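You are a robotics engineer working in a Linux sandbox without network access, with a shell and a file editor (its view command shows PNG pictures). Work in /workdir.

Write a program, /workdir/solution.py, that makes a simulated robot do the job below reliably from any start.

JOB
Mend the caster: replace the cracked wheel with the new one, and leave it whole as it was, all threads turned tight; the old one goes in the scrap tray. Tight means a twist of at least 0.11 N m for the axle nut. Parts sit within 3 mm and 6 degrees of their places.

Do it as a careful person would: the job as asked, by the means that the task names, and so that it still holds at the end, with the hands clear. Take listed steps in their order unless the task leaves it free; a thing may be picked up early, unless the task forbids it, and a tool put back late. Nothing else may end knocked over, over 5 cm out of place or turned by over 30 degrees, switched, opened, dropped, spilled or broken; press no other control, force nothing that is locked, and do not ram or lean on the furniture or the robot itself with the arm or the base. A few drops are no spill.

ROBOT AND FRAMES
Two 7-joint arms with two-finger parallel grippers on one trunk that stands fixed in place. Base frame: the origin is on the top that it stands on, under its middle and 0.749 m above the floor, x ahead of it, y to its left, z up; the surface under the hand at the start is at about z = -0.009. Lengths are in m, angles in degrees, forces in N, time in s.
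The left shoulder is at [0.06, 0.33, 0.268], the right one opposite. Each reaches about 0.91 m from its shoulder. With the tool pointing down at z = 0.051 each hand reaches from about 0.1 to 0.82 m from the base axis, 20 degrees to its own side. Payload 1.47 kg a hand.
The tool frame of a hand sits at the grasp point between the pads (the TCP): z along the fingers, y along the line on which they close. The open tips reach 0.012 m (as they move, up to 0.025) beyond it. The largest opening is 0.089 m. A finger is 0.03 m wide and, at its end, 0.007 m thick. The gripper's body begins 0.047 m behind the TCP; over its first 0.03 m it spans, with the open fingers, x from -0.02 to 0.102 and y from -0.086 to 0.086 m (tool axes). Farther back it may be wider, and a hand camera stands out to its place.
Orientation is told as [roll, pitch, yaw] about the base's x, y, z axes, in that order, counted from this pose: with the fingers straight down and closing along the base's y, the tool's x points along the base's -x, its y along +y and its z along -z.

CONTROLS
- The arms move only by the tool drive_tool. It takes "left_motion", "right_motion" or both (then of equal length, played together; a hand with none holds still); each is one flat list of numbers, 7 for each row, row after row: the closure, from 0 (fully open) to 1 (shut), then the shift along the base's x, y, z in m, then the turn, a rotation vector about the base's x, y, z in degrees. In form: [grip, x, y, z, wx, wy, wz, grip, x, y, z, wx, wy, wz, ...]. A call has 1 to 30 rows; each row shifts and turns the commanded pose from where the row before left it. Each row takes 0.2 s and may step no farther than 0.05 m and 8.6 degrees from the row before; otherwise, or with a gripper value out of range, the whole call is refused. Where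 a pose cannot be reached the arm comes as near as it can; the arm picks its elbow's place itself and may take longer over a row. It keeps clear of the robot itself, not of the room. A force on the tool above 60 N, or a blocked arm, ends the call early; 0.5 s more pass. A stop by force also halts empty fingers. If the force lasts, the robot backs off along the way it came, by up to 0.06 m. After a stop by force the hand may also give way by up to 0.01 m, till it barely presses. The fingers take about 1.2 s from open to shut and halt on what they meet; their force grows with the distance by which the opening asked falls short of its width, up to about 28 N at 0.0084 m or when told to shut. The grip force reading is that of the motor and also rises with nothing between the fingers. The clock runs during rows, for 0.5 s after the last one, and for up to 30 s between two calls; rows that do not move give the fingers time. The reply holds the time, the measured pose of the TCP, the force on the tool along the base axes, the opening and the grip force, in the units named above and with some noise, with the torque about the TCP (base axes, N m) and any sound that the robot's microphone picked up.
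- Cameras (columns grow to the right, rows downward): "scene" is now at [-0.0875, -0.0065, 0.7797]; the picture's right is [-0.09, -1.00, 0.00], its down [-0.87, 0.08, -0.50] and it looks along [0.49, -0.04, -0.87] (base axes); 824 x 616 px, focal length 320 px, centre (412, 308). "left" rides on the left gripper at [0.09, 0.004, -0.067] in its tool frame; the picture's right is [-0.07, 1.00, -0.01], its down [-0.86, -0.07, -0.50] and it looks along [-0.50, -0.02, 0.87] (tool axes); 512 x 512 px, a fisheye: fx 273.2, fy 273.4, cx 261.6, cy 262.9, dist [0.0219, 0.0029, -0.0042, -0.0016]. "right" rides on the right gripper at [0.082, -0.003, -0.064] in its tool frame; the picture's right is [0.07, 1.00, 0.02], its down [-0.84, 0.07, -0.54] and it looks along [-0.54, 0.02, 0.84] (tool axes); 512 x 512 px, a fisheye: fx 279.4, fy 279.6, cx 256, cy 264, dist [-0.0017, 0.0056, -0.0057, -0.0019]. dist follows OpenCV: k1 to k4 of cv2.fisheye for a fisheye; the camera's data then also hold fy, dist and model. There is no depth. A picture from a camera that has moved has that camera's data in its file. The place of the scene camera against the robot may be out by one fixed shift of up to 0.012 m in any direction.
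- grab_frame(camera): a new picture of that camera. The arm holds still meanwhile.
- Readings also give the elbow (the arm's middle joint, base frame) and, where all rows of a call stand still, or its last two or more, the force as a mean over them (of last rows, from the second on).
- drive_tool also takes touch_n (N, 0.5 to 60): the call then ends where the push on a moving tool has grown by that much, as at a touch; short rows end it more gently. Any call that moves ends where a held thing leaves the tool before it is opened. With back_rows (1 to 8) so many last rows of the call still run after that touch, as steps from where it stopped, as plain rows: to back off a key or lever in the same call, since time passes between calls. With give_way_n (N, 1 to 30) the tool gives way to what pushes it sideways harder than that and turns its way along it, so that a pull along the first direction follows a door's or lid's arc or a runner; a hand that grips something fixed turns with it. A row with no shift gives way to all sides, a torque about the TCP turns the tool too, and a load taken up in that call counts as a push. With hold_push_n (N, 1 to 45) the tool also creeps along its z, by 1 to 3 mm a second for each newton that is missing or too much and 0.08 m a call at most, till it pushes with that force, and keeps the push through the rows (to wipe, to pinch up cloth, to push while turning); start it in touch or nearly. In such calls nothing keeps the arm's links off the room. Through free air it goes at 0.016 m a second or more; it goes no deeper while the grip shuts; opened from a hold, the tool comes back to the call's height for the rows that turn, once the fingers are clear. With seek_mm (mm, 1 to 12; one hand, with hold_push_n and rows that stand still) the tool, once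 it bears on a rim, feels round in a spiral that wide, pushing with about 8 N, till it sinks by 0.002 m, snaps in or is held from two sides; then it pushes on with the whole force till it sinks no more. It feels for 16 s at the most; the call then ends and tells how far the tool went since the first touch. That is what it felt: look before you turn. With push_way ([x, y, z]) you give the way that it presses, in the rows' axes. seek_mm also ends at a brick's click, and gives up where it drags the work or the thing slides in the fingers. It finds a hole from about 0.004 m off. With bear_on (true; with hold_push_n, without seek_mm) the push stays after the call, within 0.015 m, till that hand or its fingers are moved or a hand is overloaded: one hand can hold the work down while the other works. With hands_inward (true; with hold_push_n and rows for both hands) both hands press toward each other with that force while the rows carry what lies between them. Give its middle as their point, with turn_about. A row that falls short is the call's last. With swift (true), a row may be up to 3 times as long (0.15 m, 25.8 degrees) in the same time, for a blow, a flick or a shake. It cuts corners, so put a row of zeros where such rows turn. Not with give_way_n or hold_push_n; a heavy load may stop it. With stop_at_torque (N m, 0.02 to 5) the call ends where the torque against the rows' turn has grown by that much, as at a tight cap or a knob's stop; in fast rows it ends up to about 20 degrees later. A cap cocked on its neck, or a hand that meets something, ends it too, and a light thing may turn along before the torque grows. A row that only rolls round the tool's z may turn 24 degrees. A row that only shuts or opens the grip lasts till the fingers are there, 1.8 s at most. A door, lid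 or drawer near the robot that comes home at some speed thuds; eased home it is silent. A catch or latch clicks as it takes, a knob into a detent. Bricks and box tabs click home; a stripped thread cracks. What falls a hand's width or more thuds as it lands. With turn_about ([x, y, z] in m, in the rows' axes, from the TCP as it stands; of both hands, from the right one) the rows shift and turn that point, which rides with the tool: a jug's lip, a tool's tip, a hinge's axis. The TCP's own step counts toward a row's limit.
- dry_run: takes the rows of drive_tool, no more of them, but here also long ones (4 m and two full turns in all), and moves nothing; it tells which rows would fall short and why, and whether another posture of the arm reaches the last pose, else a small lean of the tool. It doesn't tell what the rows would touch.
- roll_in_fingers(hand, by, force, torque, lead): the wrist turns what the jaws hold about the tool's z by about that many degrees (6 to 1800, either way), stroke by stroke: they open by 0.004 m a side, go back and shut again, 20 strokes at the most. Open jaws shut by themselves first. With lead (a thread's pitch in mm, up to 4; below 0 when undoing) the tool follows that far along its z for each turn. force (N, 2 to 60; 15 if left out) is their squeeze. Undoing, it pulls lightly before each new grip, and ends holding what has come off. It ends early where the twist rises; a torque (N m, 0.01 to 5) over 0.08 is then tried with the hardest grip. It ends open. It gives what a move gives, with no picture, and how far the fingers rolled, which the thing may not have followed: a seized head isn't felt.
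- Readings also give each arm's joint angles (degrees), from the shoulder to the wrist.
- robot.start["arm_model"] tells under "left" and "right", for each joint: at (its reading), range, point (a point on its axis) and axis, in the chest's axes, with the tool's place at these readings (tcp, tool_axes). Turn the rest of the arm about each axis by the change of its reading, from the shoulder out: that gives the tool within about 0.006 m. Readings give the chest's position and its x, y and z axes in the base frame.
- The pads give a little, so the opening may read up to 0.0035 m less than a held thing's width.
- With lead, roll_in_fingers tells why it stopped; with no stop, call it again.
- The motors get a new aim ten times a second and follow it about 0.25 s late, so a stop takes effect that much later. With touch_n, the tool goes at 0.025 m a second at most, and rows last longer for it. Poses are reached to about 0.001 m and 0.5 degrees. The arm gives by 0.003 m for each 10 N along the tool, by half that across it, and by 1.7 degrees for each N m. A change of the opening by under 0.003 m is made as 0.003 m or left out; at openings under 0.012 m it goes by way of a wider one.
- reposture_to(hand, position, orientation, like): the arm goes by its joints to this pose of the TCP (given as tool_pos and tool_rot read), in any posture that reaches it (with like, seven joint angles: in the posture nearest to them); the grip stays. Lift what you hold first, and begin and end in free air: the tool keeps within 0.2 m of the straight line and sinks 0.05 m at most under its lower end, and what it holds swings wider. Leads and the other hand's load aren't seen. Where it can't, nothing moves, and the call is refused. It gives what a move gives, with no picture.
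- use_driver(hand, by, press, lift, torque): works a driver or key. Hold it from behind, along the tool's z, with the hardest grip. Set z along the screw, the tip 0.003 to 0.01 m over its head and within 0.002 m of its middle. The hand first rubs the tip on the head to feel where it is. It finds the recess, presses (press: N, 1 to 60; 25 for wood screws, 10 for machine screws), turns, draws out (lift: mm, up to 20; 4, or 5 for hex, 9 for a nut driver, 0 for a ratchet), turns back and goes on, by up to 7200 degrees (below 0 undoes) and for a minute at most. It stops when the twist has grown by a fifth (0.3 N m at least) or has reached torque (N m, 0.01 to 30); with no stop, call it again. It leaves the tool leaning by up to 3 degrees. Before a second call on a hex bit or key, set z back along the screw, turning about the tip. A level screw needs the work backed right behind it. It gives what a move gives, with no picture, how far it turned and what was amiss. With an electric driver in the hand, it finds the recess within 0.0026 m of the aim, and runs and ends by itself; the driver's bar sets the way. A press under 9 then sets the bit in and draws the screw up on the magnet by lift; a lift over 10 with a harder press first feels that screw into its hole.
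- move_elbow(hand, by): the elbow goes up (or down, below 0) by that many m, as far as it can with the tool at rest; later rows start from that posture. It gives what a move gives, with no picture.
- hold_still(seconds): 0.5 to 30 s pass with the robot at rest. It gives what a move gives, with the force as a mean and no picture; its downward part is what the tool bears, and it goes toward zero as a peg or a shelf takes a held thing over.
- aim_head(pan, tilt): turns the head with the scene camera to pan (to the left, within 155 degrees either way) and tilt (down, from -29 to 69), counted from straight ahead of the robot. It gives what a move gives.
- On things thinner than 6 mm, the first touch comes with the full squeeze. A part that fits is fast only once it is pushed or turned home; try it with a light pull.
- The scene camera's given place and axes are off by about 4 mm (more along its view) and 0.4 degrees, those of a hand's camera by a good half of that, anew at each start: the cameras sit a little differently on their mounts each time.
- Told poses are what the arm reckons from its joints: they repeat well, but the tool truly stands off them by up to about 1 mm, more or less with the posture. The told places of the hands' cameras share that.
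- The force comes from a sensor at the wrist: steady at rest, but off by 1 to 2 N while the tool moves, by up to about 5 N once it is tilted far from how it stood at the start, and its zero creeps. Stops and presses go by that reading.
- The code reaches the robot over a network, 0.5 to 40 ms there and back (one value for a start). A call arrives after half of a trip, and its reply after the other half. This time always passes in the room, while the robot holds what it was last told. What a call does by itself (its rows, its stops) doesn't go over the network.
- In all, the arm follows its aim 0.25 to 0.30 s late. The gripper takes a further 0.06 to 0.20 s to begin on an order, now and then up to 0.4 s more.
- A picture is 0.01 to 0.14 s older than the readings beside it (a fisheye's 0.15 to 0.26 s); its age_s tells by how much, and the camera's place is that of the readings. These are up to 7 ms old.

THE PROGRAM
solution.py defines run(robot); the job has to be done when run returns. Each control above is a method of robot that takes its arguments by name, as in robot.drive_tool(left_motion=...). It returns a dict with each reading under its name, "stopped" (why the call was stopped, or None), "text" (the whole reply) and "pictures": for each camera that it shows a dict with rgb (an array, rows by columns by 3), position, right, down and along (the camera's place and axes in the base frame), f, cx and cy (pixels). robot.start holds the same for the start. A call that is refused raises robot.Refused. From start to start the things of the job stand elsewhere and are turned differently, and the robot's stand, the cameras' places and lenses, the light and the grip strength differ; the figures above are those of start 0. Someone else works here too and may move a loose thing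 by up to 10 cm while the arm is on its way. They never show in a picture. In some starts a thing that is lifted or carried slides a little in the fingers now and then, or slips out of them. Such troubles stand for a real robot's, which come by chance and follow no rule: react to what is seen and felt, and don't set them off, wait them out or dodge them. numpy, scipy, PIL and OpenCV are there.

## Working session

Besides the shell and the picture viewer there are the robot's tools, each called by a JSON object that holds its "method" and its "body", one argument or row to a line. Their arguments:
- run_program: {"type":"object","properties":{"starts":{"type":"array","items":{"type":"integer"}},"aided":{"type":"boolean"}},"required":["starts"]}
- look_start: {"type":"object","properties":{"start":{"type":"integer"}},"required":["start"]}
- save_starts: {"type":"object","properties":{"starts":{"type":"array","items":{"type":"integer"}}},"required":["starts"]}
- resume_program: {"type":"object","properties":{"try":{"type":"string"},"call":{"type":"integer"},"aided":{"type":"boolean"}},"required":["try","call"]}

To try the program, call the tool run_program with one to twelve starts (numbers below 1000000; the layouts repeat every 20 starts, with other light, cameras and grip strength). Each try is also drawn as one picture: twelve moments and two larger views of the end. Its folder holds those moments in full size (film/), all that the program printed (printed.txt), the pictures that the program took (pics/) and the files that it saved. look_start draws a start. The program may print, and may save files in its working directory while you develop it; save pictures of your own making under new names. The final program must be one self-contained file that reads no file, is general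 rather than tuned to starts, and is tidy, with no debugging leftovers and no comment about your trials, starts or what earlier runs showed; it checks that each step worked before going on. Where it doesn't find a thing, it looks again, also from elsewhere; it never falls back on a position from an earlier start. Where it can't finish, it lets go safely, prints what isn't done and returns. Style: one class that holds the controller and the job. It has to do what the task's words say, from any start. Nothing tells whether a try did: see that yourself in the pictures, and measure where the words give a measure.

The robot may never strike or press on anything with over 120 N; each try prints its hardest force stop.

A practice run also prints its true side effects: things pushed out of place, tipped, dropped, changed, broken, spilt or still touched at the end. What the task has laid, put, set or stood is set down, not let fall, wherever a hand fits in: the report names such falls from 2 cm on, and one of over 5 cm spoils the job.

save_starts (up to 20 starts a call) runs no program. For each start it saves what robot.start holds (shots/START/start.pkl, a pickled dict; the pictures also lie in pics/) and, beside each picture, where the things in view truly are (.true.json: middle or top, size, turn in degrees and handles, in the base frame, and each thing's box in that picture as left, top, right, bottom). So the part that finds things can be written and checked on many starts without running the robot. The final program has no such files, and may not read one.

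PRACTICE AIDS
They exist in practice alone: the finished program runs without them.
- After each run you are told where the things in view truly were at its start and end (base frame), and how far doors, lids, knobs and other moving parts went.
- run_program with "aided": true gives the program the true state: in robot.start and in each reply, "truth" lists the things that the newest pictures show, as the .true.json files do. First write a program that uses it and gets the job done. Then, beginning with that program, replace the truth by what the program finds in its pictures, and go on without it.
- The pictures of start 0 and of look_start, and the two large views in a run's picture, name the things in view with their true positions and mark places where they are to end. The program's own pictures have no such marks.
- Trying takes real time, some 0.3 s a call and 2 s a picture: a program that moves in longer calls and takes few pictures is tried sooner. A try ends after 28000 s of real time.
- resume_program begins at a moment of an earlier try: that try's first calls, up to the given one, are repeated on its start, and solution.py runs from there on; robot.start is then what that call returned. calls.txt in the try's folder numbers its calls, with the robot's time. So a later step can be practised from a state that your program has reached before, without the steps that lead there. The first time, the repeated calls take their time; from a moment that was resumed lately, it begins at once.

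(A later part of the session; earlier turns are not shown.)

{"method": "resume_program", "body": {
  "try": "039_start219",
  "call": 113,
  "aided": true
}}

```text
start 219: the program ran to its end; ended at 335 s after 1 calls; force stops 0; side effects: the hand isn't clear of cw guard; picture: runs/041_start219/film.png
truly, at the start (base frame, m): new wheel middle [0.326, 0.212, 0.008], turned -8.0 degrees; thread guard middle [0.292, -0.021, 0.069], turned -92.0 degrees; thick washer middle [0.292, -0.021, 0.085], turned -92.0 degrees; axle nut middle [0.292, -0.021, 0.093], turned -92.0 degrees; axle cap middle [0.292, -0.021, 0.107], turned -92.0 degrees; cracked wheel middle [0.292, -0.021, 0.047], turned -92.0 degrees; scrap top [0.341, -0.183, -0.003], turned -78.0 degrees; caster leaflet middle [0.577, -0.206, 0.128], turned -86.0 degrees; scrap tray middle [0.341, -0.183, 0.01], turned -78.0 degrees; washer rest middle [0.246, -0.377, 0.001], turned -106.0 degrees; duct tape middle [0.575, 0.165, 0.018], turned -86.0 degrees
truly, at the end (base frame, m): new wheel middle [0.326, 0.212, 0.008], turned -8.0 degrees; wheel bearing middle [0.292, -0.021, 0.063], turned -92.0 degrees; thread guard middle [0.291, -0.011, 0.089], turned -134.0 degrees; axle spacer middle [0.342, 0.34, -0.002], turned -92.0 degrees; thick washer middle [0.439, 0.3, -0.005], turned -123.0 degrees; axle nut middle [0.398, 0.111, -0.001], turned 64.0 degrees; axle cap middle [0.154, -0.12, 0.001], turned -92.0 degrees; cracked wheel middle [0.292, -0.021, 0.047], turned -92.0 degrees; scrap top [0.341, -0.183, -0.003], turned -78.0 degrees; scrap tray middle [0.341, -0.183, 0.01], turned -78.0 degrees; caster leaflet middle [0.577, -0.206, 0.128], turned -86.0 degrees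; duct tape middle [0.575, 0.165, 0.018], turned -86.0 degrees; washer rest middle [0.246, -0.377, 0.001], turned -106.0 degrees
{'clock': 334.9, 'left_tool_pos': [0.2924, -0.0216, 0.0874], 'left_tool_rot': [0.0, 0.1, 123.9], 'left_wrist_force': [0.0, -0.1, -0.2], 'left_moment': [0.01, 0.0, 0.0], 'left_finger_gap': 0.0684, 'left_grasp_force': 0.0, 'stopped': None} []
thread guard [0.291, -0.011, 0.089] 69
thick washer [0.439, 0.3, -0.005] 0
```

{"method": "resume_program", "body": {
  "try": "039_start219",
  "call": 114,
  "aided": true
}}

```text
start 219: the program ran to its end; ended at 341 s after 1 calls; force stops 0; side effects: cw bearing1 is still touched; cw guard is still touched; picture: runs/042_start219/film.png
truly, at the start (base frame, m): new wheel middle [0.326, 0.212, 0.008], turned -8.0 degrees; thread guard middle [0.292, -0.021, 0.069], turned -92.0 degrees; thick washer middle [0.292, -0.021, 0.085], turned -92.0 degrees; axle nut middle [0.292, -0.021, 0.093], turned -92.0 degrees; axle cap middle [0.292, -0.021, 0.107], turned -92.0 degrees; cracked wheel middle [0.292, -0.021, 0.047], turned -92.0 degrees; scrap top [0.341, -0.183, -0.003], turned -78.0 degrees; caster leaflet middle [0.577, -0.206, 0.128], turned -86.0 degrees; scrap tray middle [0.341, -0.183, 0.01], turned -78.0 degrees; washer rest middle [0.246, -0.377, 0.001], turned -106.0 degrees; duct tape middle [0.575, 0.165, 0.018], turned -86.0 degrees
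truly, at the end (base frame, m): new wheel middle [0.326, 0.212, 0.008], turned -8.0 degrees; wheel bearing middle [0.292, -0.021, 0.063], turned -91.0 degrees; thread guard middle [0.281, -0.008, 0.098], turned -87.0 degrees; axle spacer middle [0.342, 0.34, -0.002], turned -92.0 degrees; thick washer middle [0.439, 0.3, -0.005], turned -123.0 degrees; axle nut middle [0.398, 0.111, -0.001], turned 64.0 degrees; axle cap middle [0.154, -0.12, 0.001], turned -92.0 degrees; cracked wheel middle [0.292, -0.021, 0.047], turned -92.0 degrees; scrap top [0.341, -0.183, -0.003], turned -78.0 degrees; scrap tray middle [0.341, -0.183, 0.01], turned -78.0 degrees; caster leaflet middle [0.577, -0.206, 0.128], turned -86.0 degrees; duct tape middle [0.575, 0.165, 0.018], turned -86.0 degrees; washer rest middle [0.246, -0.377, 0.001], turned -106.0 degrees
{'clock': 340.5, 'left_tool_pos': [0.2942, -0.0209, 0.0877], 'left_tool_rot': [0.7, 0.1, 124.0], 'left_wrist_force': [2.7, 1.8, 0.5], 'left_moment': [-0.17, 0.44, -0.02], 'left_finger_gap': 0.0277, 'left_grasp_force': 27.9, 'stopped': None} []
thread guard [0.281, -0.008, 0.098] 73
axle spacer [0.342, 0.34, -0.002] 0
thick washer [0.439, 0.3, -0.005] 0
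```

{"method": "resume_program", "body": {
  "try": "039_start216",
  "call": 85,
  "aided": true
}}

```text
start 216: the program ran to its end; ended at 304 s after 1 calls; force stops 0; side effects: the hand isn't clear of cw washer; picture: runs/043_start216/film.png
truly, at the start (base frame, m): new wheel middle [0.188, -0.17, 0.012], turned 32.0 degrees; thread guard middle [0.215, -0.021, 0.072], turned -91.0 degrees; thick washer middle [0.215, -0.021, 0.087], turned -91.0 degrees; axle nut middle [0.215, -0.021, 0.095], turned -91.0 degrees; axle cap middle [0.215, -0.021, 0.109], turned -91.0 degrees; cracked wheel middle [0.215, -0.021, 0.05], turned -91.0 degrees; scrap top [0.25, 0.187, 0.002], turned -101.0 degrees; scrap tray middle [0.25, 0.187, 0.015], turned -101.0 degrees; duct tape middle [0.513, 0.171, 0.023], turned -38.0 degrees; caster leaflet middle [0.447, -0.348, 0.13], turned -83.0 degrees; rubber mallet middle [0.52, 0.466, 0.026], turned -113.0 degrees
truly, at the end (base frame, m): new wheel middle [0.188, -0.17, 0.012], turned 32.0 degrees; thread guard middle [0.216, -0.021, 0.072], turned -91.0 degrees; axle spacer middle [0.216, -0.021, 0.081], turned -92.0 degrees; thick washer middle [0.215, -0.021, 0.087], turned -97.0 degrees; axle nut middle [0.422, 0.007, 0.003], turned -59.0 degrees; axle cap middle [0.39, 0.06, 0.005], turned -89.0 degrees; cracked wheel middle [0.216, -0.021, 0.05], turned -91.0 degrees; scrap top [0.25, 0.187, 0.002], turned -101.0 degrees; scrap tray middle [0.25, 0.187, 0.015], turned -101.0 degrees; duct tape middle [0.513, 0.171, 0.023], turned -38.0 degrees; washer rest middle [0.227, -0.389, 0.005], turned -98.0 degrees; caster leaflet middle [0.447, -0.348, 0.13], turned -83.0 degrees
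{'clock': 303.7, 'left_tool_pos': [0.2148, -0.0204, 0.1198], 'left_tool_rot': [0.1, -0.1, 114.4], 'left_wrist_force': [-0.2, 0.2, 0.0], 'left_moment': [-0.03, -0.04, 0.0], 'left_finger_gap': 0.0416, 'left_grasp_force': 0.1, 'stopped': None} []
thread guard [0.216, -0.021, 0.072] 0
axle spacer [0.216, -0.021, 0.081] 0
thick washer [0.215, -0.021, 0.087] 0
```

```bash
cd /workdir && wc -l sol.py && sed -n 1,420p sol.py
```

```text
1231 sol.py
"""Mends a caster that is clamped to the table with its axle upright.

One hand takes cap, nut, washer, spacer, guard and bearing off the axle and sets them down on free spots of the table,
lays the cracked wheel in the scrap tray, and builds the stack up again on the new wheel. The cameras say where things
lie; heights and the line of the axle are felt. Lengths are in metres, angles in degrees, forces in newtons.
"""
from dataclasses import dataclass
from typing import Callable, Optional

import cv2
import numpy as np
from scipy import ndimage

SHOULDER = {"left": np.array([0.06, 0.33]), "right": np.array([0.06, -0.33])}
SIDE = {"left": 1, "right": -1}
OTHER = {"left": "right", "right": "left"}
FULL_GAP = 0.089
LEAST_REACH = 0.2
FULL_REACH = 0.722
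AXLE_TOP = 0.117
CAP_TOP = 0.124
MAP_CELL = 0.004
ATTEMPTS = 6
SEAT_TOLERANCE = 0.0015
TRAY_RIM = 0.035
TRAY_FLOOR = 0.004
NUT_PITCH_MM = 1.5
NUT_TORQUE = 0.19
SAFE_STEP = 0.01  # up or down in one row, short enough for a stop by force to come in time
MOST_LEAN = 60  # of a tool whose tips are at the table
BODY_OUTLINE = np.array([(x, side * y) for side in (-1, 1)
                         for x, y in ((-0.03, 0.03), (-0.03, 0.086), (0.03, 0.086), (0.065, 0.04), (0.105, 0.03))])
FINGER_OUTLINE = np.array([(x, y) for x in (-0.01, 0.022) for y in (-0.04, -0.02, 0.02, 0.04)])
LEANING_OUTLINE = np.array([(x, y) for x in (-0.05, -0.08, -0.12, -0.2, -0.28) for y in (-0.05, 0, 0.05)])
UP = np.array([0.0, 0.0, 1.0])


def wrap(angle):
    return (angle + 180) % 360 - 180


def heading(angle):
    return np.array([np.cos(np.radians(angle)), np.sin(np.radians(angle))])


def tool_axes(yaw):
    """The x and y axes, as rows, of a tool that points straight down."""
    return np.array([-heading(yaw), heading(yaw + 90)])


def distance(a, b):
    return np.linalg.norm(np.asarray(a) - b, axis=-1)


def nearest(points, target):
    return points[np.argmin(distance(points, target))]


def unit(vectors):
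    return vectors / np.maximum(distance(vectors, 0), 1e-9)[..., None]


def tip_reach(gap):
    """How far the finger tips stand out beyond the TCP at this opening."""
    return np.interp(gap, [0, 0.017, 0.027, 0.04, 0.055, 0.07, 0.089],
                     [0.0239, 0.0248, 0.0247, 0.0237, 0.0218, 0.0184, 0.012])


def ramp(value, zero, one):
    return np.clip((value - zero) / (one - zero), 0, 1)


def red(r, g, b):
    return ramp((r - np.maximum(g, b)) / (r + 20), 0.25, 0.45)


def blue(r, g, b):
    return ramp((b - r) / (b + 20), 0.2, 0.35)


def brass(r, g, b):
    return ramp((np.minimum(r, g) - b) / (r + 20), 0.1, 0.2)


def yellow(r, g, b):
    return ramp((np.minimum(r, g) - b) / (r + 20), 0.25, 0.35)


def grey(r, g, b):
    return ramp(abs(r - b) / (np.maximum(r, b) + 20), 0.4, 0.25)


def black(r, g, b):
    value = np.maximum(np.maximum(r, g), b)
    return ramp(value / (np.median(value) + 1), 0.9, 0.6) * (1 - red(r, g, b)) * (1 - blue(r, g, b))


def channels(colours):
    return np.moveaxis(colours, -1, 0)


def project(picture, points):
    """Pixel columns and rows of base-frame points, and whether they lie in the picture."""
    rays = points - picture["position"]
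    x, y, z = (rays @ np.asarray(picture[axis]) for axis in ("right", "down", "along"))
    off_axis = np.maximum(np.hypot(x, y), 1e-9)
    angle = np.arctan2(off_axis, z)
    if picture.get("model") == "fisheye":
        scale = angle * np.polyval([*picture["dist"][::-1], 1], angle ** 2) / off_axis
    else:
        scale = 1 / np.maximum(z, 1e-6)
    cols = picture["cx"] + picture["f"] * scale * x
    rows = picture["cy"] + picture.get("fy", picture["f"]) * scale * y
    height, width = picture["rgb"].shape[:2]
    return cols, rows, (angle < 1.02) & (cols > 1) & (cols < width - 2) & (rows > 1) & (rows < height - 2)


def square_grid(centre, half, cell):
    steps = np.arange(-round(half / cell), round(half / cell) + 1) * cell
    return np.stack(np.meshgrid(centre[0] + steps, centre[1] + steps, indexing="ij"), axis=-1)


def plan_view(picture, grid, z):
    """The picture's colours on a level grid at height z, and which cells it shows."""
    cols, rows, seen = project(picture, np.dstack([grid, np.full(grid.shape[:2], z)]))
    colours = cv2.remap(picture["rgb"].astype(np.float32), cols.astype(np.float32), rows.astype(np.float32),
                        cv2.INTER_LINEAR, borderMode=cv2.BORDER_REPLICATE)
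    return colours, seen


def correlate(values, kernel):
    return cv2.filter2D(values.astype(np.float32), -1, kernel.astype(np.float32), borderType=cv2.BORDER_CONSTANT)


def ring_mean(values, inner, outer):
    """Mean of the values over a ring round each cell; the radii are in cells."""
    radius = distance(square_grid((0, 0), outer + 1, 1), 0)
    ring = (radius >= inner) & (radius <= outer)
    return correlate(values, ring / ring.sum())


def gradients(colours):
    """The gradient of each colour channel as a complex number."""
    along_x, along_y = np.gradient(cv2.GaussianBlur(np.sqrt(colours + 4), (0, 0), 1.2), axis=(0, 1))
    return along_x + 1j * along_y


def edge_field(colours):
    """Edges as complex numbers: 1 long where they are clear, and at twice the angle of the gradient."""
    slopes = gradients(colours)
    return (slopes ** 2).sum(-1) / ((abs(slopes) ** 2).sum(-1) + 0.03)


def circle_fits(colours, seen, radii):
    """For each radius (in cells) and each cell, how far edges run along that circle round it; 1 is all the way."""
    edges = seen * edge_field(colours)
    offsets = square_grid((0, 0), max(radii) + 3, 1) @ [1, 1j]
    for radius in radii:
        weights = np.exp(-(abs(offsets) - radius) ** 2)
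        kernel = weights / weights.sum() * np.exp(2j * np.angle(offsets))
        yield correlate(edges.real, kernel.real) + correlate(edges.imag, kernel.imag)


def peak(score, grid):
    index = np.unravel_index(np.argmax(score), score.shape)
    return grid[index].copy(), float(score[index])


@dataclass(eq=False)
class Part:
    """A part of the stack, with the measures that it has on a caster of nominal size."""
    name: str
    width: float  # where the fingers take it
    radius: float
    height: float
    seat: float  # of its foot above the table when it is on the axle
    grip: float  # of the finger tips above its foot
    colour: Callable
    circles: dict  # radii of its round edges, by their height above its foot
    slack: float = 0.002  # how far above its seat it may come to rest when it is merely slipped on
    hollow: tuple = ()  # radii of the edges that show only when it lies upside down
    place: Optional[np.ndarray] = None  # where it was last seen or left, when off the axle

    @property
    def is_wheel(self):
        return "wheel" in self.name

    def half_height(self, axes):
        """From its middle down to its lowest point, for any directions of its axis."""
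        upright = np.minimum(abs(axes[..., 2]), 1)
        return upright * self.height / 2 + np.sqrt(1 - upright ** 2) * self.radius


def make_parts():
    """The parts of the stack from the top down, and then the new wheel."""
    wheel_circles = {0.031: (0.0139, 0.019, 0.045, 0.049), 0.016: (0.06,)}
    bearing_circles = {0.0155: (0.0053, 0.0081, 0.0113, 0.0136)}
    cap_circles = {0.0156: (0.0096,), 0: (0.0096,)}
    return [Part("cap", 0.0192, 0.0096, 0.0156, 0.1084, 0.002, black, cap_circles, slack=0.0035, hollow=(0.005,)),
            Part("nut", 0.0174, 0.009, 0.0105, 0.096, 0.001, grey, {0.0105: (0.0048, 0.0088)}, slack=0.016),
            Part("washer", 0.0265, 0.0133, 0.004, 0.0912, 0.0004, brass, {0.004: (0.0053, 0.0134)}),
            Part("spacer", 0.018, 0.009, 0.0087, 0.0825, 0.001, grey, {0.0087: (0.0051, 0.0092)}),
            Part("guard", 0.054, 0.027, 0.0115, 0.071, 0.0015, red, {0.0115: (0.005, 0.027)}, hollow=(0.0235,)),
            Part("bearing", 0.0265, 0.0133, 0.0155, 0.0635, 0.0082, grey, bearing_circles, slack=0.0085),
            Part("cracked wheel", 0.038, 0.06, 0.031, 0.039, 0.022, grey, wheel_circles),
            Part("new wheel", 0.038, 0.06, 0.031, 0.039, 0.022, blue, wheel_circles)]


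def arc(radius, z, start, end, count):
    return np.column_stack([radius * heading(np.linspace(start, end, count)).T, np.full(count, z)])


def pose_judge(picture, part, size):
    """A function that tells how well the part fits the picture, from 0 to 1, for many middles and axes at once."""
    colours = cv2.resize(picture["rgb"], None, fx=2, fy=2, interpolation=cv2.INTER_CUBIC).astype(np.float32)
    edges, tint = edge_field(colours), part.colour(*channels(cv2.blur(colours, (5, 5))))
    hexagonal = part.name == "nut"
    radius, corners = (part.width / np.sqrt(3), 4) if hexagonal else (part.radius, 9)
    rim = min(part.height / 2, 0.008)
    far, near = arc(radius, -rim, 0, 180, corners), arc(radius, rim, 180, 360, corners)
    sides = [np.linspace(corner, corner + 2 * rim * UP, 4) for corner in (far if hexagonal else far[[0, -1]])]
    face_radii = [inner for inner in part.circles[part.height] if inner < 0.9 * part.radius]

    def pixels(points):
        cols, rows, seen = project(picture, points)
        return (2 * rows + 1 + 1j * (2 * cols + 1)) * seen

    def read(values, spots):
        return values[spots.real.astype(int), spots.imag.astype(int)]

    def log_fit(lines):
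        spots = pixels(lines)
        steps = np.diff(spots) + 1e-6
        fits = -(read(edges, spots[:, 1:] - steps / 2) * np.conj(steps) ** 2).real / abs(steps)
        return np.log(np.maximum(fits.sum(1) / abs(steps).sum(1), 0.1))

    def judge(middles, axes, more_radii=()):
        sight = unit(picture["position"] - middles)
        facing = (axes * sight).sum(-1)
        front = axes * np.sign(facing)[:, None]
        across = unit(np.cross(front, sight))
        if hexagonal:
            level = unit(np.cross(UP, front))
            plane = np.stack([level, np.cross(front, level)])
            angle = np.degrees(np.arctan2(*(plane * across).sum(-1)[::-1]))
            across = (plane * heading(60 * np.round(angle / 60))[..., None]).sum(0)
        frames = np.stack([across, np.cross(across, front), front], 1) * size
        faces = [arc(inner, part.height / 2, 0, 360, 13) for inner in (*face_radii, *more_radii)]
        weights = [np.full(len(axes), 0.3)] * 2 + [0.2 * (1 - facing ** 4)] * len(sides) + [abs(facing)] * len(faces)
        fits = [log_fit(middles[:, None] + line @ frames) for line in (far, near, *sides, *faces)]
        body = pixels(middles[:, None] + arc(0.72 * part.radius, 0.3 * rim, 0, 300, 6) @ frames)
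        return np.exp(np.average(fits, 0, weights)) * ramp(read(tint, body).mean(1), 0, 0.6)

    return judge


def best_pose(judges, likelihood, middles, axes, eye):
    """Sifts guesses at a pose by the first picture, taken from eye, and improves the best by all the pictures."""
    random = np.random.default_rng(0)
    scores = judges[0](middles, axes) * likelihood(middles, axes)
    for stage, keep in enumerate((1500, 500, 150, 50, 20, 8, 4, 1)):
        best, count = np.argsort(-scores)[:keep], int(300 / keep ** 0.35)
        noise = random.normal(size=(3, keep, count, 3)) * np.linspace(0, 1.5 * 0.7 ** stage, count)[:, None]
        middles = middles[best, None] + 0.0015 * noise[0] + 0.025 * noise[1, ..., :1] * unit(eye - middles[best, None])
        poses = middles.reshape(-1, 3), unit(axes[best, None] + 0.3 * noise[2]).reshape(-1, 3)
        scores = np.prod([judge(*poses) for judge in judges], 0) ** (1 / len(judges)) * likelihood(*poses)
        winners = scores.reshape(keep, count).argmax(1) + count * np.arange(keep)
        middles, axes, scores = poses[0][winners], poses[1][winners], scores[winners]
    return middles[0], axes[0], scores[0]


def map_grid(cell):
    return square_grid((0.25, 0), 0.72, cell)


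def find_caster(picture, table):
    """The axle in a scene picture: a red guard on a dark wheel."""
    cell = 0.002
    grid = map_grid(cell)
    colours, seen = plan_view(picture, grid, table + 0.078)
    guard = ring_mean(red(*channels(colours)) * seen, 0.012 / cell, 0.027 / cell)
    wheel = ring_mean(black(*channels(colours)) * seen, 0.029 / cell, 0.055 / cell)
    place, score = peak(guard * wheel, grid)
    return place if score > 0.25 else None


def find_new_wheel(picture, table):
    """The new wheel in a scene picture: a blue disc on the table."""
    cell = 0.002
    grid = map_grid(cell)
    colours, seen = plan_view(picture, grid, table + 0.028)
    disc = blue(*channels(colours)) * seen
    place, score = peak(ring_mean(disc, 0, 0.046 / cell) - ring_mean(disc, 0.05 / cell, 0.07 / cell), grid)
    return place if score > 0.45 else None


def find_tray(picture, table):
    """The middle of the scrap tray in a scene picture: a yellow square."""
    cell = 0.002
    grid = map_grid(cell)
    colours, seen = plan_view(picture, grid, table + 0.8 * TRAY_RIM)
    colours = cv2.GaussianBlur(colours, (0, 0), 1)
    r, g, b = channels(colours)
    yellowness = (np.minimum(r, g) - b) * seen
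    rough, strength = peak(ring_mean(yellowness, 0, 0.07 / cell), grid)
    away = distance(grid, rough)
    tints = np.dstack([colours / (colours.sum(-1, keepdims=True) + 30), 0.15 * yellowness / max(strength, 1)])
    inside, outside = np.median(tints[away < 0.07], 0), np.median(tints[(away > 0.14) & (away < 0.2)], 0)
    mask = distance(tints, inside) < np.minimum(distance(tints, outside), distance(inside, outside))
    mask = ndimage.binary_fill_holes(ndimage.binary_closing(mask & (away < 0.17), iterations=2))
    labels, count = ndimage.label(ndimage.binary_opening(mask, iterations=4))
    if count == 0:
        return None
    largest = labels == 1 + np.argmax(np.bincount(labels.ravel())[1:])
    middle, sides, _ = cv2.minAreaRect((grid[largest] * 1000).astype(np.float32))
    return np.array(middle) / 1000 if 145 < min(sides) and max(sides) < 235 else None


def find_clutter(picture, table):
    """The map cells in which a scene picture shows anything but the bare table."""
    grid = map_grid(MAP_CELL)
    colours, seen = plan_view(picture, grid, table)
    r, g, b = channels(np.log(cv2.GaussianBlur(colours, (0, 0), 0.8) + 12))
    tints = np.dstack([r - g, g - b, (r + g + b) / 3])
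    ahead = seen & (abs(grid[..., 0] - 0.225) < 0.275) & (abs(grid[..., 1]) < 0.6)
    mean, spread = np.median(tints[ahead], 0), np.diag([0.03, 0.05, 0.15]) ** 2
    for _ in range(4):
        unlike = np.sqrt(np.einsum("...i,ij,...j", tints - mean, np.linalg.inv(spread), tints - mean))
        wood = tints[ahead & (unlike <= max(3, np.percentile(unlike[ahead], 10)))]
        mean, spread = wood.mean(0), np.cov(wood.T) + np.diag([0.01, 0.015, 0.03]) ** 2
    return ndimage.binary_opening((unlike > 4.5) | ~seen, np.ones((2, 2)))


def room_map(obstacles):
    """For each map cell, the distance to the nearest obstacle."""
    return ndimage.distance_transform_edt(~obstacles) * MAP_CELL


def read_map(values, points):
    cells = (np.atleast_2d(points) - map_grid(0.72)[0, 0]) / MAP_CELL
    return ndimage.map_coordinates(values, cells.T, order=1, mode="nearest")


def reach_margin(hand, places):
    """How far the worst of the places lies within the ring of the table that this arm reaches."""
    radii = distance(places, SHOULDER[hand])
    return min(radii.min() - LEAST_REACH, FULL_REACH - radii.max())


def upright_joints(hand, azimuth, radius, z):
    """Joint angles of an arm that lies in one upright plane, elbow up and tool down."""
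    out, up = radius - 0.076, z - 0.021
    upper, upper_bend = np.hypot(0.0525, 0.293), np.arctan2(0.0525, 0.293)
    fore, fore_bend = np.hypot(0.0775, 0.3425), np.arctan2(0.0775, 0.3425)
    bend = np.arccos((out ** 2 + up ** 2 - upper ** 2 - fore ** 2) / (2 * upper * fore))
    lean = np.arctan2(out, up) - np.arctan2(fore * np.sin(bend), upper + fore * np.cos(bend))
    shoulder, elbow = np.degrees([lean - upper_bend, bend + upper_bend + fore_bend])
    return [-SIDE[hand] * azimuth, shoulder, 0, elbow, 0, 180 - shoulder - elbow, 0]


def floats(values):
    return [float(value) for value in np.ravel(values)]


class Trouble(Exception):
    """A step did not work."""


class NotSeen(Trouble):
    """The pictures do not show the part."""


class Lost(Trouble):
    """The part is nowhere to be found, or lies where the fingers do not get it."""


class OutOfReach(Trouble):
    """The working arm cannot get there."""


class CasterRepair:
    def __init__(self, robot):
        self.robot = robot
        self.reply = robot.start
        self.worker = "left"  # the arm that does the job
        self.hand = self.worker  # the arm in use
        self.aim = self.tcp  # the commanded place of the TCP
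        self.opening = FULL_GAP  # the commanded opening
        self.held = None
        self.hang = 0.0  # from the TCP down to the foot of the held part
        self.offset = 0.0  # from the TCP to the middle of the held part, along the tool's x
        self.table = -0.005
        self.size = 1.0  # of this caster against the nominal one
        self.axis = None
        self.work_yaw = 0.0
        self.tray = None
        self.clutter = None  # map of what stood on the table at the start
        self.head_room = None  # map of the distances to tall things
        self.scene_error = np.zeros(2)
        self.camera_errors = {"left": [], "right": []}  # in the tool's axes
        self.parts = make_parts()
        *self.small_parts, self.old_wheel, self.new_wheel = self.parts
        self.cap, self.nut, _, _, self.guard, self.bearing = self.small_parts

    # ------------------------------------------------------------------ the job

    def run(self):
        steps = [("find the caster, the new wheel and the tray", self.survey, None),
                 ("measure the caster", self.measure_caster, None)]
        steps += [(f"take off the {part.name}", self.take_off, part) for part in self.small_parts]
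        steps += [("lay the cracked wheel in the scrap tray", self.scrap, self.old_wheel)]
        steps += [(f"fit the {part.name}", self.fit, part) for part in [self.new_wheel, *self.small_parts[::-1]]]
        steps += [("see that the cracked wheel still lies in the tray", self.scrap, self.old_wheel)]
        try:
            while steps:
                self.insist(*steps[0])
                steps.pop(0)
            print("The caster is mended and the cracked wheel lies in the scrap tray.")
        except (Trouble, self.robot.Refused) as trouble:
            print(f"Stopped, because {trouble}. Not done: {'; '.join(step[0] for step in steps)}.")
```

```bash
cd /workdir && sed -n 420,860p sol.py
```

```text
            print(f"Stopped, because {trouble}. Not done: {'; '.join(step[0] for step in steps)}.")
        self.withdraw()

    def insist(self, title, step, part):
        """Does a step; after a mishap, sorts that out and does the step again."""
        mishap = None
        for _ in range(ATTEMPTS):
            try:
                if mishap:
                    print(f"Trying again to {title}: {mishap}.")
                if mishap and part:
                    self.recover(part, mishap)
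                return step(part) if part else step()
            except (Trouble, self.robot.Refused) as trouble:
                if isinstance(mishap, Lost) and isinstance(trouble, Lost):
                    break
                mishap = trouble
        raise mishap

    def recover(self, part, mishap):
        """Leaves the hand empty, and the part either on the axle or upright on the table and within reach."""
        too_far = isinstance(mishap, OutOfReach) and not self.held and self.hand == self.worker
        if isinstance(mishap, OutOfReach):
            self.straighten()
        if self.held:
            self.set_down(self.free_spot(part), self.table)
        if part.place is None:
            return
        if too_far and reach_margin(OTHER[self.worker], [part.place]) > -0.01:
            self.take_up_station(OTHER[self.worker])
            self.pass_back(part, self.worker)
        elif distance(part.place, self.axis) < 0.08 and self.grip_on_axle(part):
            self.release(on_axle=True)
        elif not (part is self.new_wheel and self.trace_new_wheel()):
            self.retrieve(part, misplaced=isinstance(mishap, NotSeen))

    def survey(self):
        self.take_up_station(self.hand)
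        found = {}
        for pan, tilt in ((0, 64), (30, 60), (-30, 60), (0, 45)):
            self.reply = self.robot.aim_head(pan=pan, tilt=tilt)
            picture = self.scene()
            for finder in (find_caster, find_new_wheel, find_tray):
                if found.get(finder) is None:
                    found[finder] = finder(picture, self.table)
            if all(place is not None for place in found.values()):
                break
            self.fold(self.hand, 80, 0.36)
        else:
            raise Trouble("the caster, the new wheel or the tray is not to be seen")
        self.axis, self.new_wheel.place, self.tray = found.values()
        self.clutter = find_clutter(picture, self.table)
        self.map_tall_things()
        places = list(found.values())
        if reach_margin(self.worker, places) < min(0.02, reach_margin(OTHER[self.worker], places) - 0.03):
            self.worker = OTHER[self.worker]
            self.take_up_station(self.worker)
        self.fold(self.hand, -20, 0.36)
        self.work_yaw = self.azimuth(self.axis) + 180

    def measure_caster(self):
        """Feels the height of the table and of the cap, and finds the line of the axle by sight and by grip."""
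        self.set_opening(0)
        self.travel(self.free_spot(self.cap), self.table + 0.02)
        self.move(z=self.table + 0.05)
        self.table = self.feel_height(self.table - 0.025)
        seen_from_afar = self.axis.copy()
        self.sight_axis()
        self.set_opening(0)
        self.move(self.axis, self.table + CAP_TOP + 0.036)
        size = (self.feel_height(self.table + CAP_TOP - 0.012) - self.table) / CAP_TOP
        if abs(size - 1) > 0.09:
            raise Trouble("the top of the cap was not felt")
        self.size = size
        if not self.grip_on_axle(self.cap, 90):
            raise Trouble("the cap is not where it was seen")
        self.release(on_axle=True)
        self.scene_error += seen_from_afar - self.axis
        self.new_wheel.place -= seen_from_afar - self.axis

    def take_off(self, part):
        if part.place is None:
            self.pull_off(part)
            self.park(part)

    def scrap(self, wheel):
        if wheel.place is None:
            self.pull_off(wheel)
        elif self.lies_in_tray(wheel):
            return
        else:
            self.pick_up(wheel)
        tray = self.look_for(find_tray)
        if tray is None:
            raise Trouble("the scrap tray is not to be seen")
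        self.tray = tray
        self.set_down(tray, self.table + TRAY_FLOOR)
        if not self.lies_in_tray(wheel):
            raise Trouble(f"the tray is not seen round the {wheel.name}")

    def fit(self, part):
        if part.place is not None:
            self.pick_up(part)
            self.slip_on(part)
        if part is self.nut:
            self.tighten()
        elif self.held:
            self.release(on_axle=True)
        if not self.is_home(part):
            self.pull_off(part)
            raise Trouble(f"the {part.name} did not go home")

    def let_go(self):
        """Sets down whatever is still held on what lies under it."""
        if self.held:
            self.move(z=self.table + self.hang - 0.005, step=0.003, touch=4)
            self.release()

    def withdraw(self):
        for step in (self.let_go, self.draw_back):
            try:
                step()
            except (Trouble, self.robot.Refused) as trouble:
                print(f"While taking the hand away: {trouble}.")

    # ------------------------------------------------------------------ work on the axle

    def level(self, height):
        """The z of a nominal height on the caster."""
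        return self.table + height * self.size

    def grip_on_axle(self, part, turn=0):
        """Takes hold of the part at its seat. The cap draws the hand to the axle's middle, which tells its line."""
        self.travel(self.axis, self.level(part.seat), [self.work_yaw + turn * SIDE[self.hand]], self.gap_for(part))
        if not self.grip(part, self.axis, self.level(part.seat)):
            return False
        if part is self.cap:
            across = tool_axes(self.yaw)[1]
            self.axis = self.axis + across * (across @ (self.tcp[:2] - self.axis))
        return True

    def pull_off(self, part):
        if not self.grip_on_axle(part):
            raise Trouble(f"the {part.name} was not felt on the axle")
        if part is self.nut:
            self.unscrew()
        self.move(z=self.aim[2] + 0.016, step=0.003)
        self.move(z=self.travel_height, step=0.008)

    def unscrew(self):
        self.held = None
        for _ in range(6):
            self.reply = self.robot.roll_in_fingers(hand=self.hand, by=-1800, lead=-NUT_PITCH_MM, force=28, torque=0.6)
            self.aim = self.tcp
            if "come off" in self.stop:
                self.held, self.opening = self.nut, 0
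                return
            self.opening = self.gap
            if self.aim[2] - self.hang > self.level(AXLE_TOP) - 0.004:
                break
        raise Trouble("the nut did not come off")

    def tighten(self):
        if not self.held and not self.grip_on_axle(self.nut):
            raise Trouble("the nut was not felt on the axle")
        self.held = self.nut.place = None
        for _ in range(5):
            self.reply = self.robot.roll_in_fingers(hand=self.hand, by=1800, lead=NUT_PITCH_MM, force=25,
                                                    torque=NUT_TORQUE)
            self.aim, self.opening = self.tcp, self.gap
            if "torque asked for" in self.stop:
                return
        raise Trouble("the nut did not get tight")

    def slip_on(self, part):
        """Lowers the held part over the axle as far as it goes by itself, feeling for the way wherever it catches."""
        in_line = self.axis - self.offset * tool_axes(self.work_yaw)[0]
        seated = self.level(part.seat) + self.hang
        self.travel(in_line, seated, [self.work_yaw])
        self.move(z=self.level(AXLE_TOP) + self.hang + 0.007, step=0.005, touch=4)
        self.settle(in_line)
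        for seek in (2, 2, 4, 2, None):
            self.move(z=seated - 0.004, step=0.002, touch=4)
            if self.tcp[2] < seated + part.slack:
                break
            if seek is None:
                raise Trouble(f"the {part.name} would not go onto the axle")
            self.drive([self.row()] * 6, hold_push_n=5, seek_mm=seek)
            self.aim = self.tcp
        if part is self.new_wheel:
            self.move(z=self.aim[2] + 0.001)
            self.move(in_line, turn=0)
            self.settle(in_line)
            self.move(z=seated - 0.004, step=0.001, touch=3)

    def coax_bearing(self, turn):
        """Centres the wheel and eases it round under the bearing, which sinks into its pocket as the two line up."""
        if self.grip_on_axle(self.new_wheel, turn):
            share = np.linspace(0, 1, 31)
            path = (0.0014 * np.sin(np.pi * share) * heading(1620 * share)).T
            self.drive([self.row((*shift, 0)) for shift in np.diff(path, axis=0)])
            self.release(on_axle=True)

    def proud(self, part):
        """How far the top of a part on the axle stands above where it belongs, as the finger tips feel it."""
        top = self.level(part.seat + part.height)
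        opening = 0 if part is self.cap else max(0.0132, part.width - 0.01) * self.size
        self.move(z=max(self.aim[2], top + part.slack + 0.005 + tip_reach(opening)), step=0.01)
        self.move(self.axis, turn=0, opening=opening)
        self.set_opening(opening)
        return self.feel_height(top - 0.004) - top

    def is_home(self, part):
        """Tells whether a part sits fully on its seat, after helping it there if need be."""
        if part is self.cap:
            return self.snap_cap()
        for turn in (90, 0, 90, 0) if part is self.bearing else ():
            if self.proud(part) < SEAT_TOLERANCE:
                return True
            self.coax_bearing(turn)
        for force in () if part is self.nut else (20, 42):
            if self.proud(part) < SEAT_TOLERANCE:
                return True
            self.press(force)
        return self.proud(part) < SEAT_TOLERANCE

    def snap_cap(self):
        self.proud(self.cap)
        for force in (20, 32, 45):
            if "snap" in self.press(force):
                break
        return self.proud(self.cap) < SEAT_TOLERANCE

    # ------------------------------------------------------------------ work on the table

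    def park(self, part):
        self.set_down(self.free_spot(part), self.table)
        seen, _ = self.close_look(part)
        if part is not self.cap:
            self.camera_errors[self.hand].append(self.camera_error + tool_axes(self.yaw) @ (seen - part.place))

    def set_down(self, place, floor):
        """Lowers the held part till it rests, and lets go. A touch that comes early has to come twice to count."""
        rests = floor + self.hang
        self.travel(place, rests)
        self.move(z=rests + 0.05)
        for _ in range(2):
            touched = (self.move(z=rests + 0.008, step=0.005, touch=3)
                       or self.move(z=rests - 0.008, step=0.001, touch=2.5))
            if self.tcp[2] < rests + 0.003:
                break
        if not touched or self.tcp[2] > rests + 0.015:
            self.clutter |= distance(map_grid(MAP_CELL), place) < 0.02
            raise Trouble(f"the place for the {self.held.name} is not free")
        self.release()

    def pick_up(self, part):
        yaw = self.go_over(part)
        self.move(part.place, self.table + part.height + 0.037, wrap(yaw - self.yaw))
        if not self.grip(part, part.place, self.table):
            raise Trouble(f"the fingers missed the {part.name}")
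        self.rise()

    def go_over(self, part):
        """Brings the open hand close over a part on the table; gives the yaw to take it with."""
        for _ in range(3):
            self.travel(part.place, self.table + part.grip + 0.024, opening=self.gap_for(part))
            seen, yaw = self.close_look(part)
            moved = distance(seen, part.place)
            if moved > (0.002 if part is self.cap else 0.001):
                part.place = seen
            if moved < 0.005:
                return yaw
        raise Trouble(f"the {part.name} does not stay where it is seen")

    def free_spot(self, part, *more_hands):
        """The spot within reach and nearest to the axle that has room for the part and for the hand."""
        grid = map_grid(MAP_CELL)
        room = room_map(self.clutter_now())
        margins = [room - max(part.radius + 0.02, part.width / 2 + 0.045), 5 * (room - part.radius - 0.005),
                   self.head_room - 0.125, distance(grid, self.axis) - 0.17, distance(grid, 0) - 0.18]
        margins += [np.interp(distance(grid, SHOULDER[hand]), [0, 0.28, 0.62, 0.69, 1], [-0.28, 0, 0, -0.015, -1])
                    for hand in (self.hand, *more_hands)]
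        margins += [distance(grid, other.place) - part.radius - other.radius - 0.04
                    for other in self.parts if other is not part and other.place is not None]
        return peak(20 * np.minimum(margins, 0).sum(0) - distance(grid, self.axis), grid)[0]

    # ------------------------------------------------------------------ parts that have fallen or been moved

    def trace_new_wheel(self):
        """Tells whether the scene camera shows the new wheel somewhere else than before."""
        seen = self.look_for(find_new_wheel)
        if seen is None or distance(seen, self.new_wheel.place) < 0.025:
            return False
        self.new_wheel.place = seen
        return True

    def retrieve(self, part, misplaced):
        """Finds a part, however it lies, and sees to it that it stands upright with room for the hand.

        A misplaced part, one that a close look failed to make out, is not left at its old place in any case.
        """
        expected, tried = None, []
        for _ in range(10):
            middle, axis = self.search(part)
            if expected is not None and part.hollow and abs(axis[2]) < 0.5:
                axis *= np.sign(axis @ expected)
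            moved = distance(middle[:2], part.place) > 0.01
            part.place = middle[:2]
            standing = axis[2] > 0.98 and self.lift_of(part, middle, UP) < 0.005 + 0.22 * part.radius
            roomy = read_map(room_map(self.clutter), part.place) > 0.04 and distance(part.place, self.axis) > 0.14
            if standing and (expected is not None or (moved or not misplaced) and (roomy or part.is_wheel)):
                return
            tried = [] if moved else tried
            slant = self.grip_stray(part, middle, axis, tried)
            if self.held and part is self.guard and abs(slant) > 140:
                return self.turn_over(part)
            if self.held:
                expected, tried = self.stand_up(part, slant), []
        raise Lost(f"the {part.name} could not be stood up again")

    def grip_stray(self, part, middle, axis, tried):
        """Tries to take a part across its level diameter, with a yaw not yet tried.

        Gives the angle by which the part's axis leans toward the -x of the tool, which is left upright.
        """
        tilt, toward = np.degrees([np.arccos(np.clip(axis[2], -1, 1)), np.arctan2(axis[1], axis[0])])
        flat = abs(tilt - 90) > (82 if part.is_wheel else 60)
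        yaws = self.roomy_yaws(middle[:2], np.arange(0, 360, 15) if flat else toward + np.array([0, 180]))
        if not flat and part.hollow:
            yaws = [toward + 180, toward]
        yaws = [yaw for yaw in yaws if all(abs(wrap((yaw - other) * (1 + flat))) > 40 for other in tried)]
        self.travel(middle[:2], middle[2] + 0.02, yaws, self.gap_for(part))
        tried.append(self.yaw)
        slant = np.degrees(np.arctan2(axis[:2] @ heading(self.yaw), axis[2]))
        half_height = part.half_height(axis) * self.size
        if part.is_wheel:
            lean, off_centre, depth = np.clip(slant, -30, 45), 0, 0
        else:
            lean = -15 if part is self.cap and tilt > 150 else 0
            off_centre, depth = 0.008 * (part is not self.guard and tilt > 30), 0.008
        self.lean(lean)
        self.move(middle[:2] + (off_centre - 0.025 * heading(lean)[1]) * tool_axes(self.yaw)[0])
        self.move(z=middle[2] - depth + tip_reach(part.width), step=0.003, touch=3)
        self.move(z=self.aim[2] + 0.0003 + tip_reach(part.width) - tip_reach(self.opening))
        if self.aim[2] - tip_reach(part.width) < middle[2] + half_height:
            self.clasp(part, middle[:2], middle[2] - half_height)
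        if self.held and self.move(z=self.aim[2] + 0.015, step=0.002, touch=10):
            self.release()
        self.rise()
        self.lean(-lean)
        return slant - lean

    def stand_up(self, part, slant):
        """Sets the held part down with the tool leaning so as to right it; gives the way that its axis then points."""
        needed = (15 - slant) % (360 if part.hollow else 180) - 15
        lean = min(needed, MOST_LEAN) if 35 < needed < (200 if part.hollow else 125) else 0
        spot = self.free_spot(part)
        self.travel(spot, self.table + 0.02, self.roomy_yaws(spot, leaning=lean > 0), lean=lean)
        self.move(z=self.table + 0.06 + self.hang)
        self.lean(lean)
        self.move(z=self.table + 0.01, step=0.002, touch=2.5)
        self.release()
        self.move(z=self.table + 0.1, step=0.01)
        self.lean(-lean)
        upward, sideways = heading(slant + lean)
        return np.array([*sideways * heading(self.yaw), upward])

    # ------------------------------------------------------------------ help from the other arm

    def turn_over(self, part):
        """Passes the held part to the other hand, fingers facing fingers, and has that one set it down."""
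        giver, taker = self.hand, OTHER[self.hand]
        self.draw_back()
        for hand, outward in ((giver, 0), (taker, 120), (taker, 0)):
            self.fold(hand, outward, 0.4)
        for hand, side in SIDE.items():
            self.reply = self.robot.reposture_to(hand=hand, position=[0.36, 0.06 * side, 0.43],
                                                 orientation=[-90 * side, 135 * side, 0])
        apart = self.hang + self.usual_hang(part) - part.height * self.size
        way = self.tcp + [0, SIDE[taker] * apart, 0] - self.reply[f"{taker}_tool_pos"]
        self.shift_other_hand(0, way)
        self.shift_other_hand(1, np.zeros(3))
        if abs(self.reply[f"{taker}_finger_gap"] - self.gap) < 0.003:
            self.hand, self.hang = taker, self.usual_hang(part)
        self.shift_other_hand(0, np.array([0, -0.15 * SIDE[self.hand], 0]))
        self.fold(OTHER[self.hand], 0, 0.4)
        self.fold_both()
        self.pass_back(part, giver)

    def shift_other_hand(self, closure, way):
        count = int(np.ceil(np.linalg.norm(way) / 0.006))
        rows = [[closure, 0, 0, 0, 0, 0, 0]] + [[closure, *way / count, 0, 0, 0] for _ in range(count)]
        self.reply = self.robot.drive_tool(**{f"{OTHER[self.hand]}_motion": floats(rows)})

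    def pass_back(self, part, worker):
        """Puts a part where both arms reach it, and leaves the job to the given one."""
        try:
            self.insist(f"bring the {part.name} within reach", self.bring_within_reach, part)
        finally:
            self.let_go()
            self.take_up_station(worker)

    def bring_within_reach(self, part):
        if not self.held:
            self.pick_up(part)
        self.set_down(self.free_spot(part, OTHER[self.hand]), self.table)

    # ------------------------------------------------------------------ looking

    def scene(self):
        picture = self.robot.grab_frame(camera="scene")["pictures"]["scene"]
        return dict(picture, position=np.array(picture["position"]) - [*self.scene_error, 0])

    @property
    def camera_error(self):
        errors = self.camera_errors[self.hand]
        return np.median(errors, axis=0) if errors else np.zeros(2)

    def hand_picture(self):
        self.reply = self.robot.hold_still(seconds=0.5)
        picture = self.robot.grab_frame(camera=self.hand)["pictures"][self.hand]
        return dict(picture, position=np.array(picture["position"]) - [*self.camera_error @ tool_axes(self.yaw), 0])

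    def clutter_now(self):
        """What stood on the table at the start and what has come since; the largest patch, the arm, is left out."""
        clutter = find_clutter(self.scene(), self.table)
        labels, _ = ndimage.label(clutter)
        return self.clutter | clutter & (labels != np.argmax(np.bincount(labels[clutter])))

    def map_tall_things(self):
        """Takes every large patch that is neither table nor a thing of the job for something tall."""
        grid = map_grid(MAP_CELL)
        patches = ndimage.binary_closing(np.pad(self.clutter, 3, "edge"), iterations=3)[3:-3, 3:-3]
        for place, radius in ((self.tray, 0.11), (self.axis, 0.075), (self.new_wheel.place, 0.07)):
            patches &= distance(grid, place) > radius
        self.head_room = np.maximum(room_map(room_map(~patches) > 0.065) - 0.075, 0)

    def sight_axis(self):
        """Looks at the guard with the hand at two yaws, which tells the axle from the camera's own error."""
        equations, sightings = [], []
```

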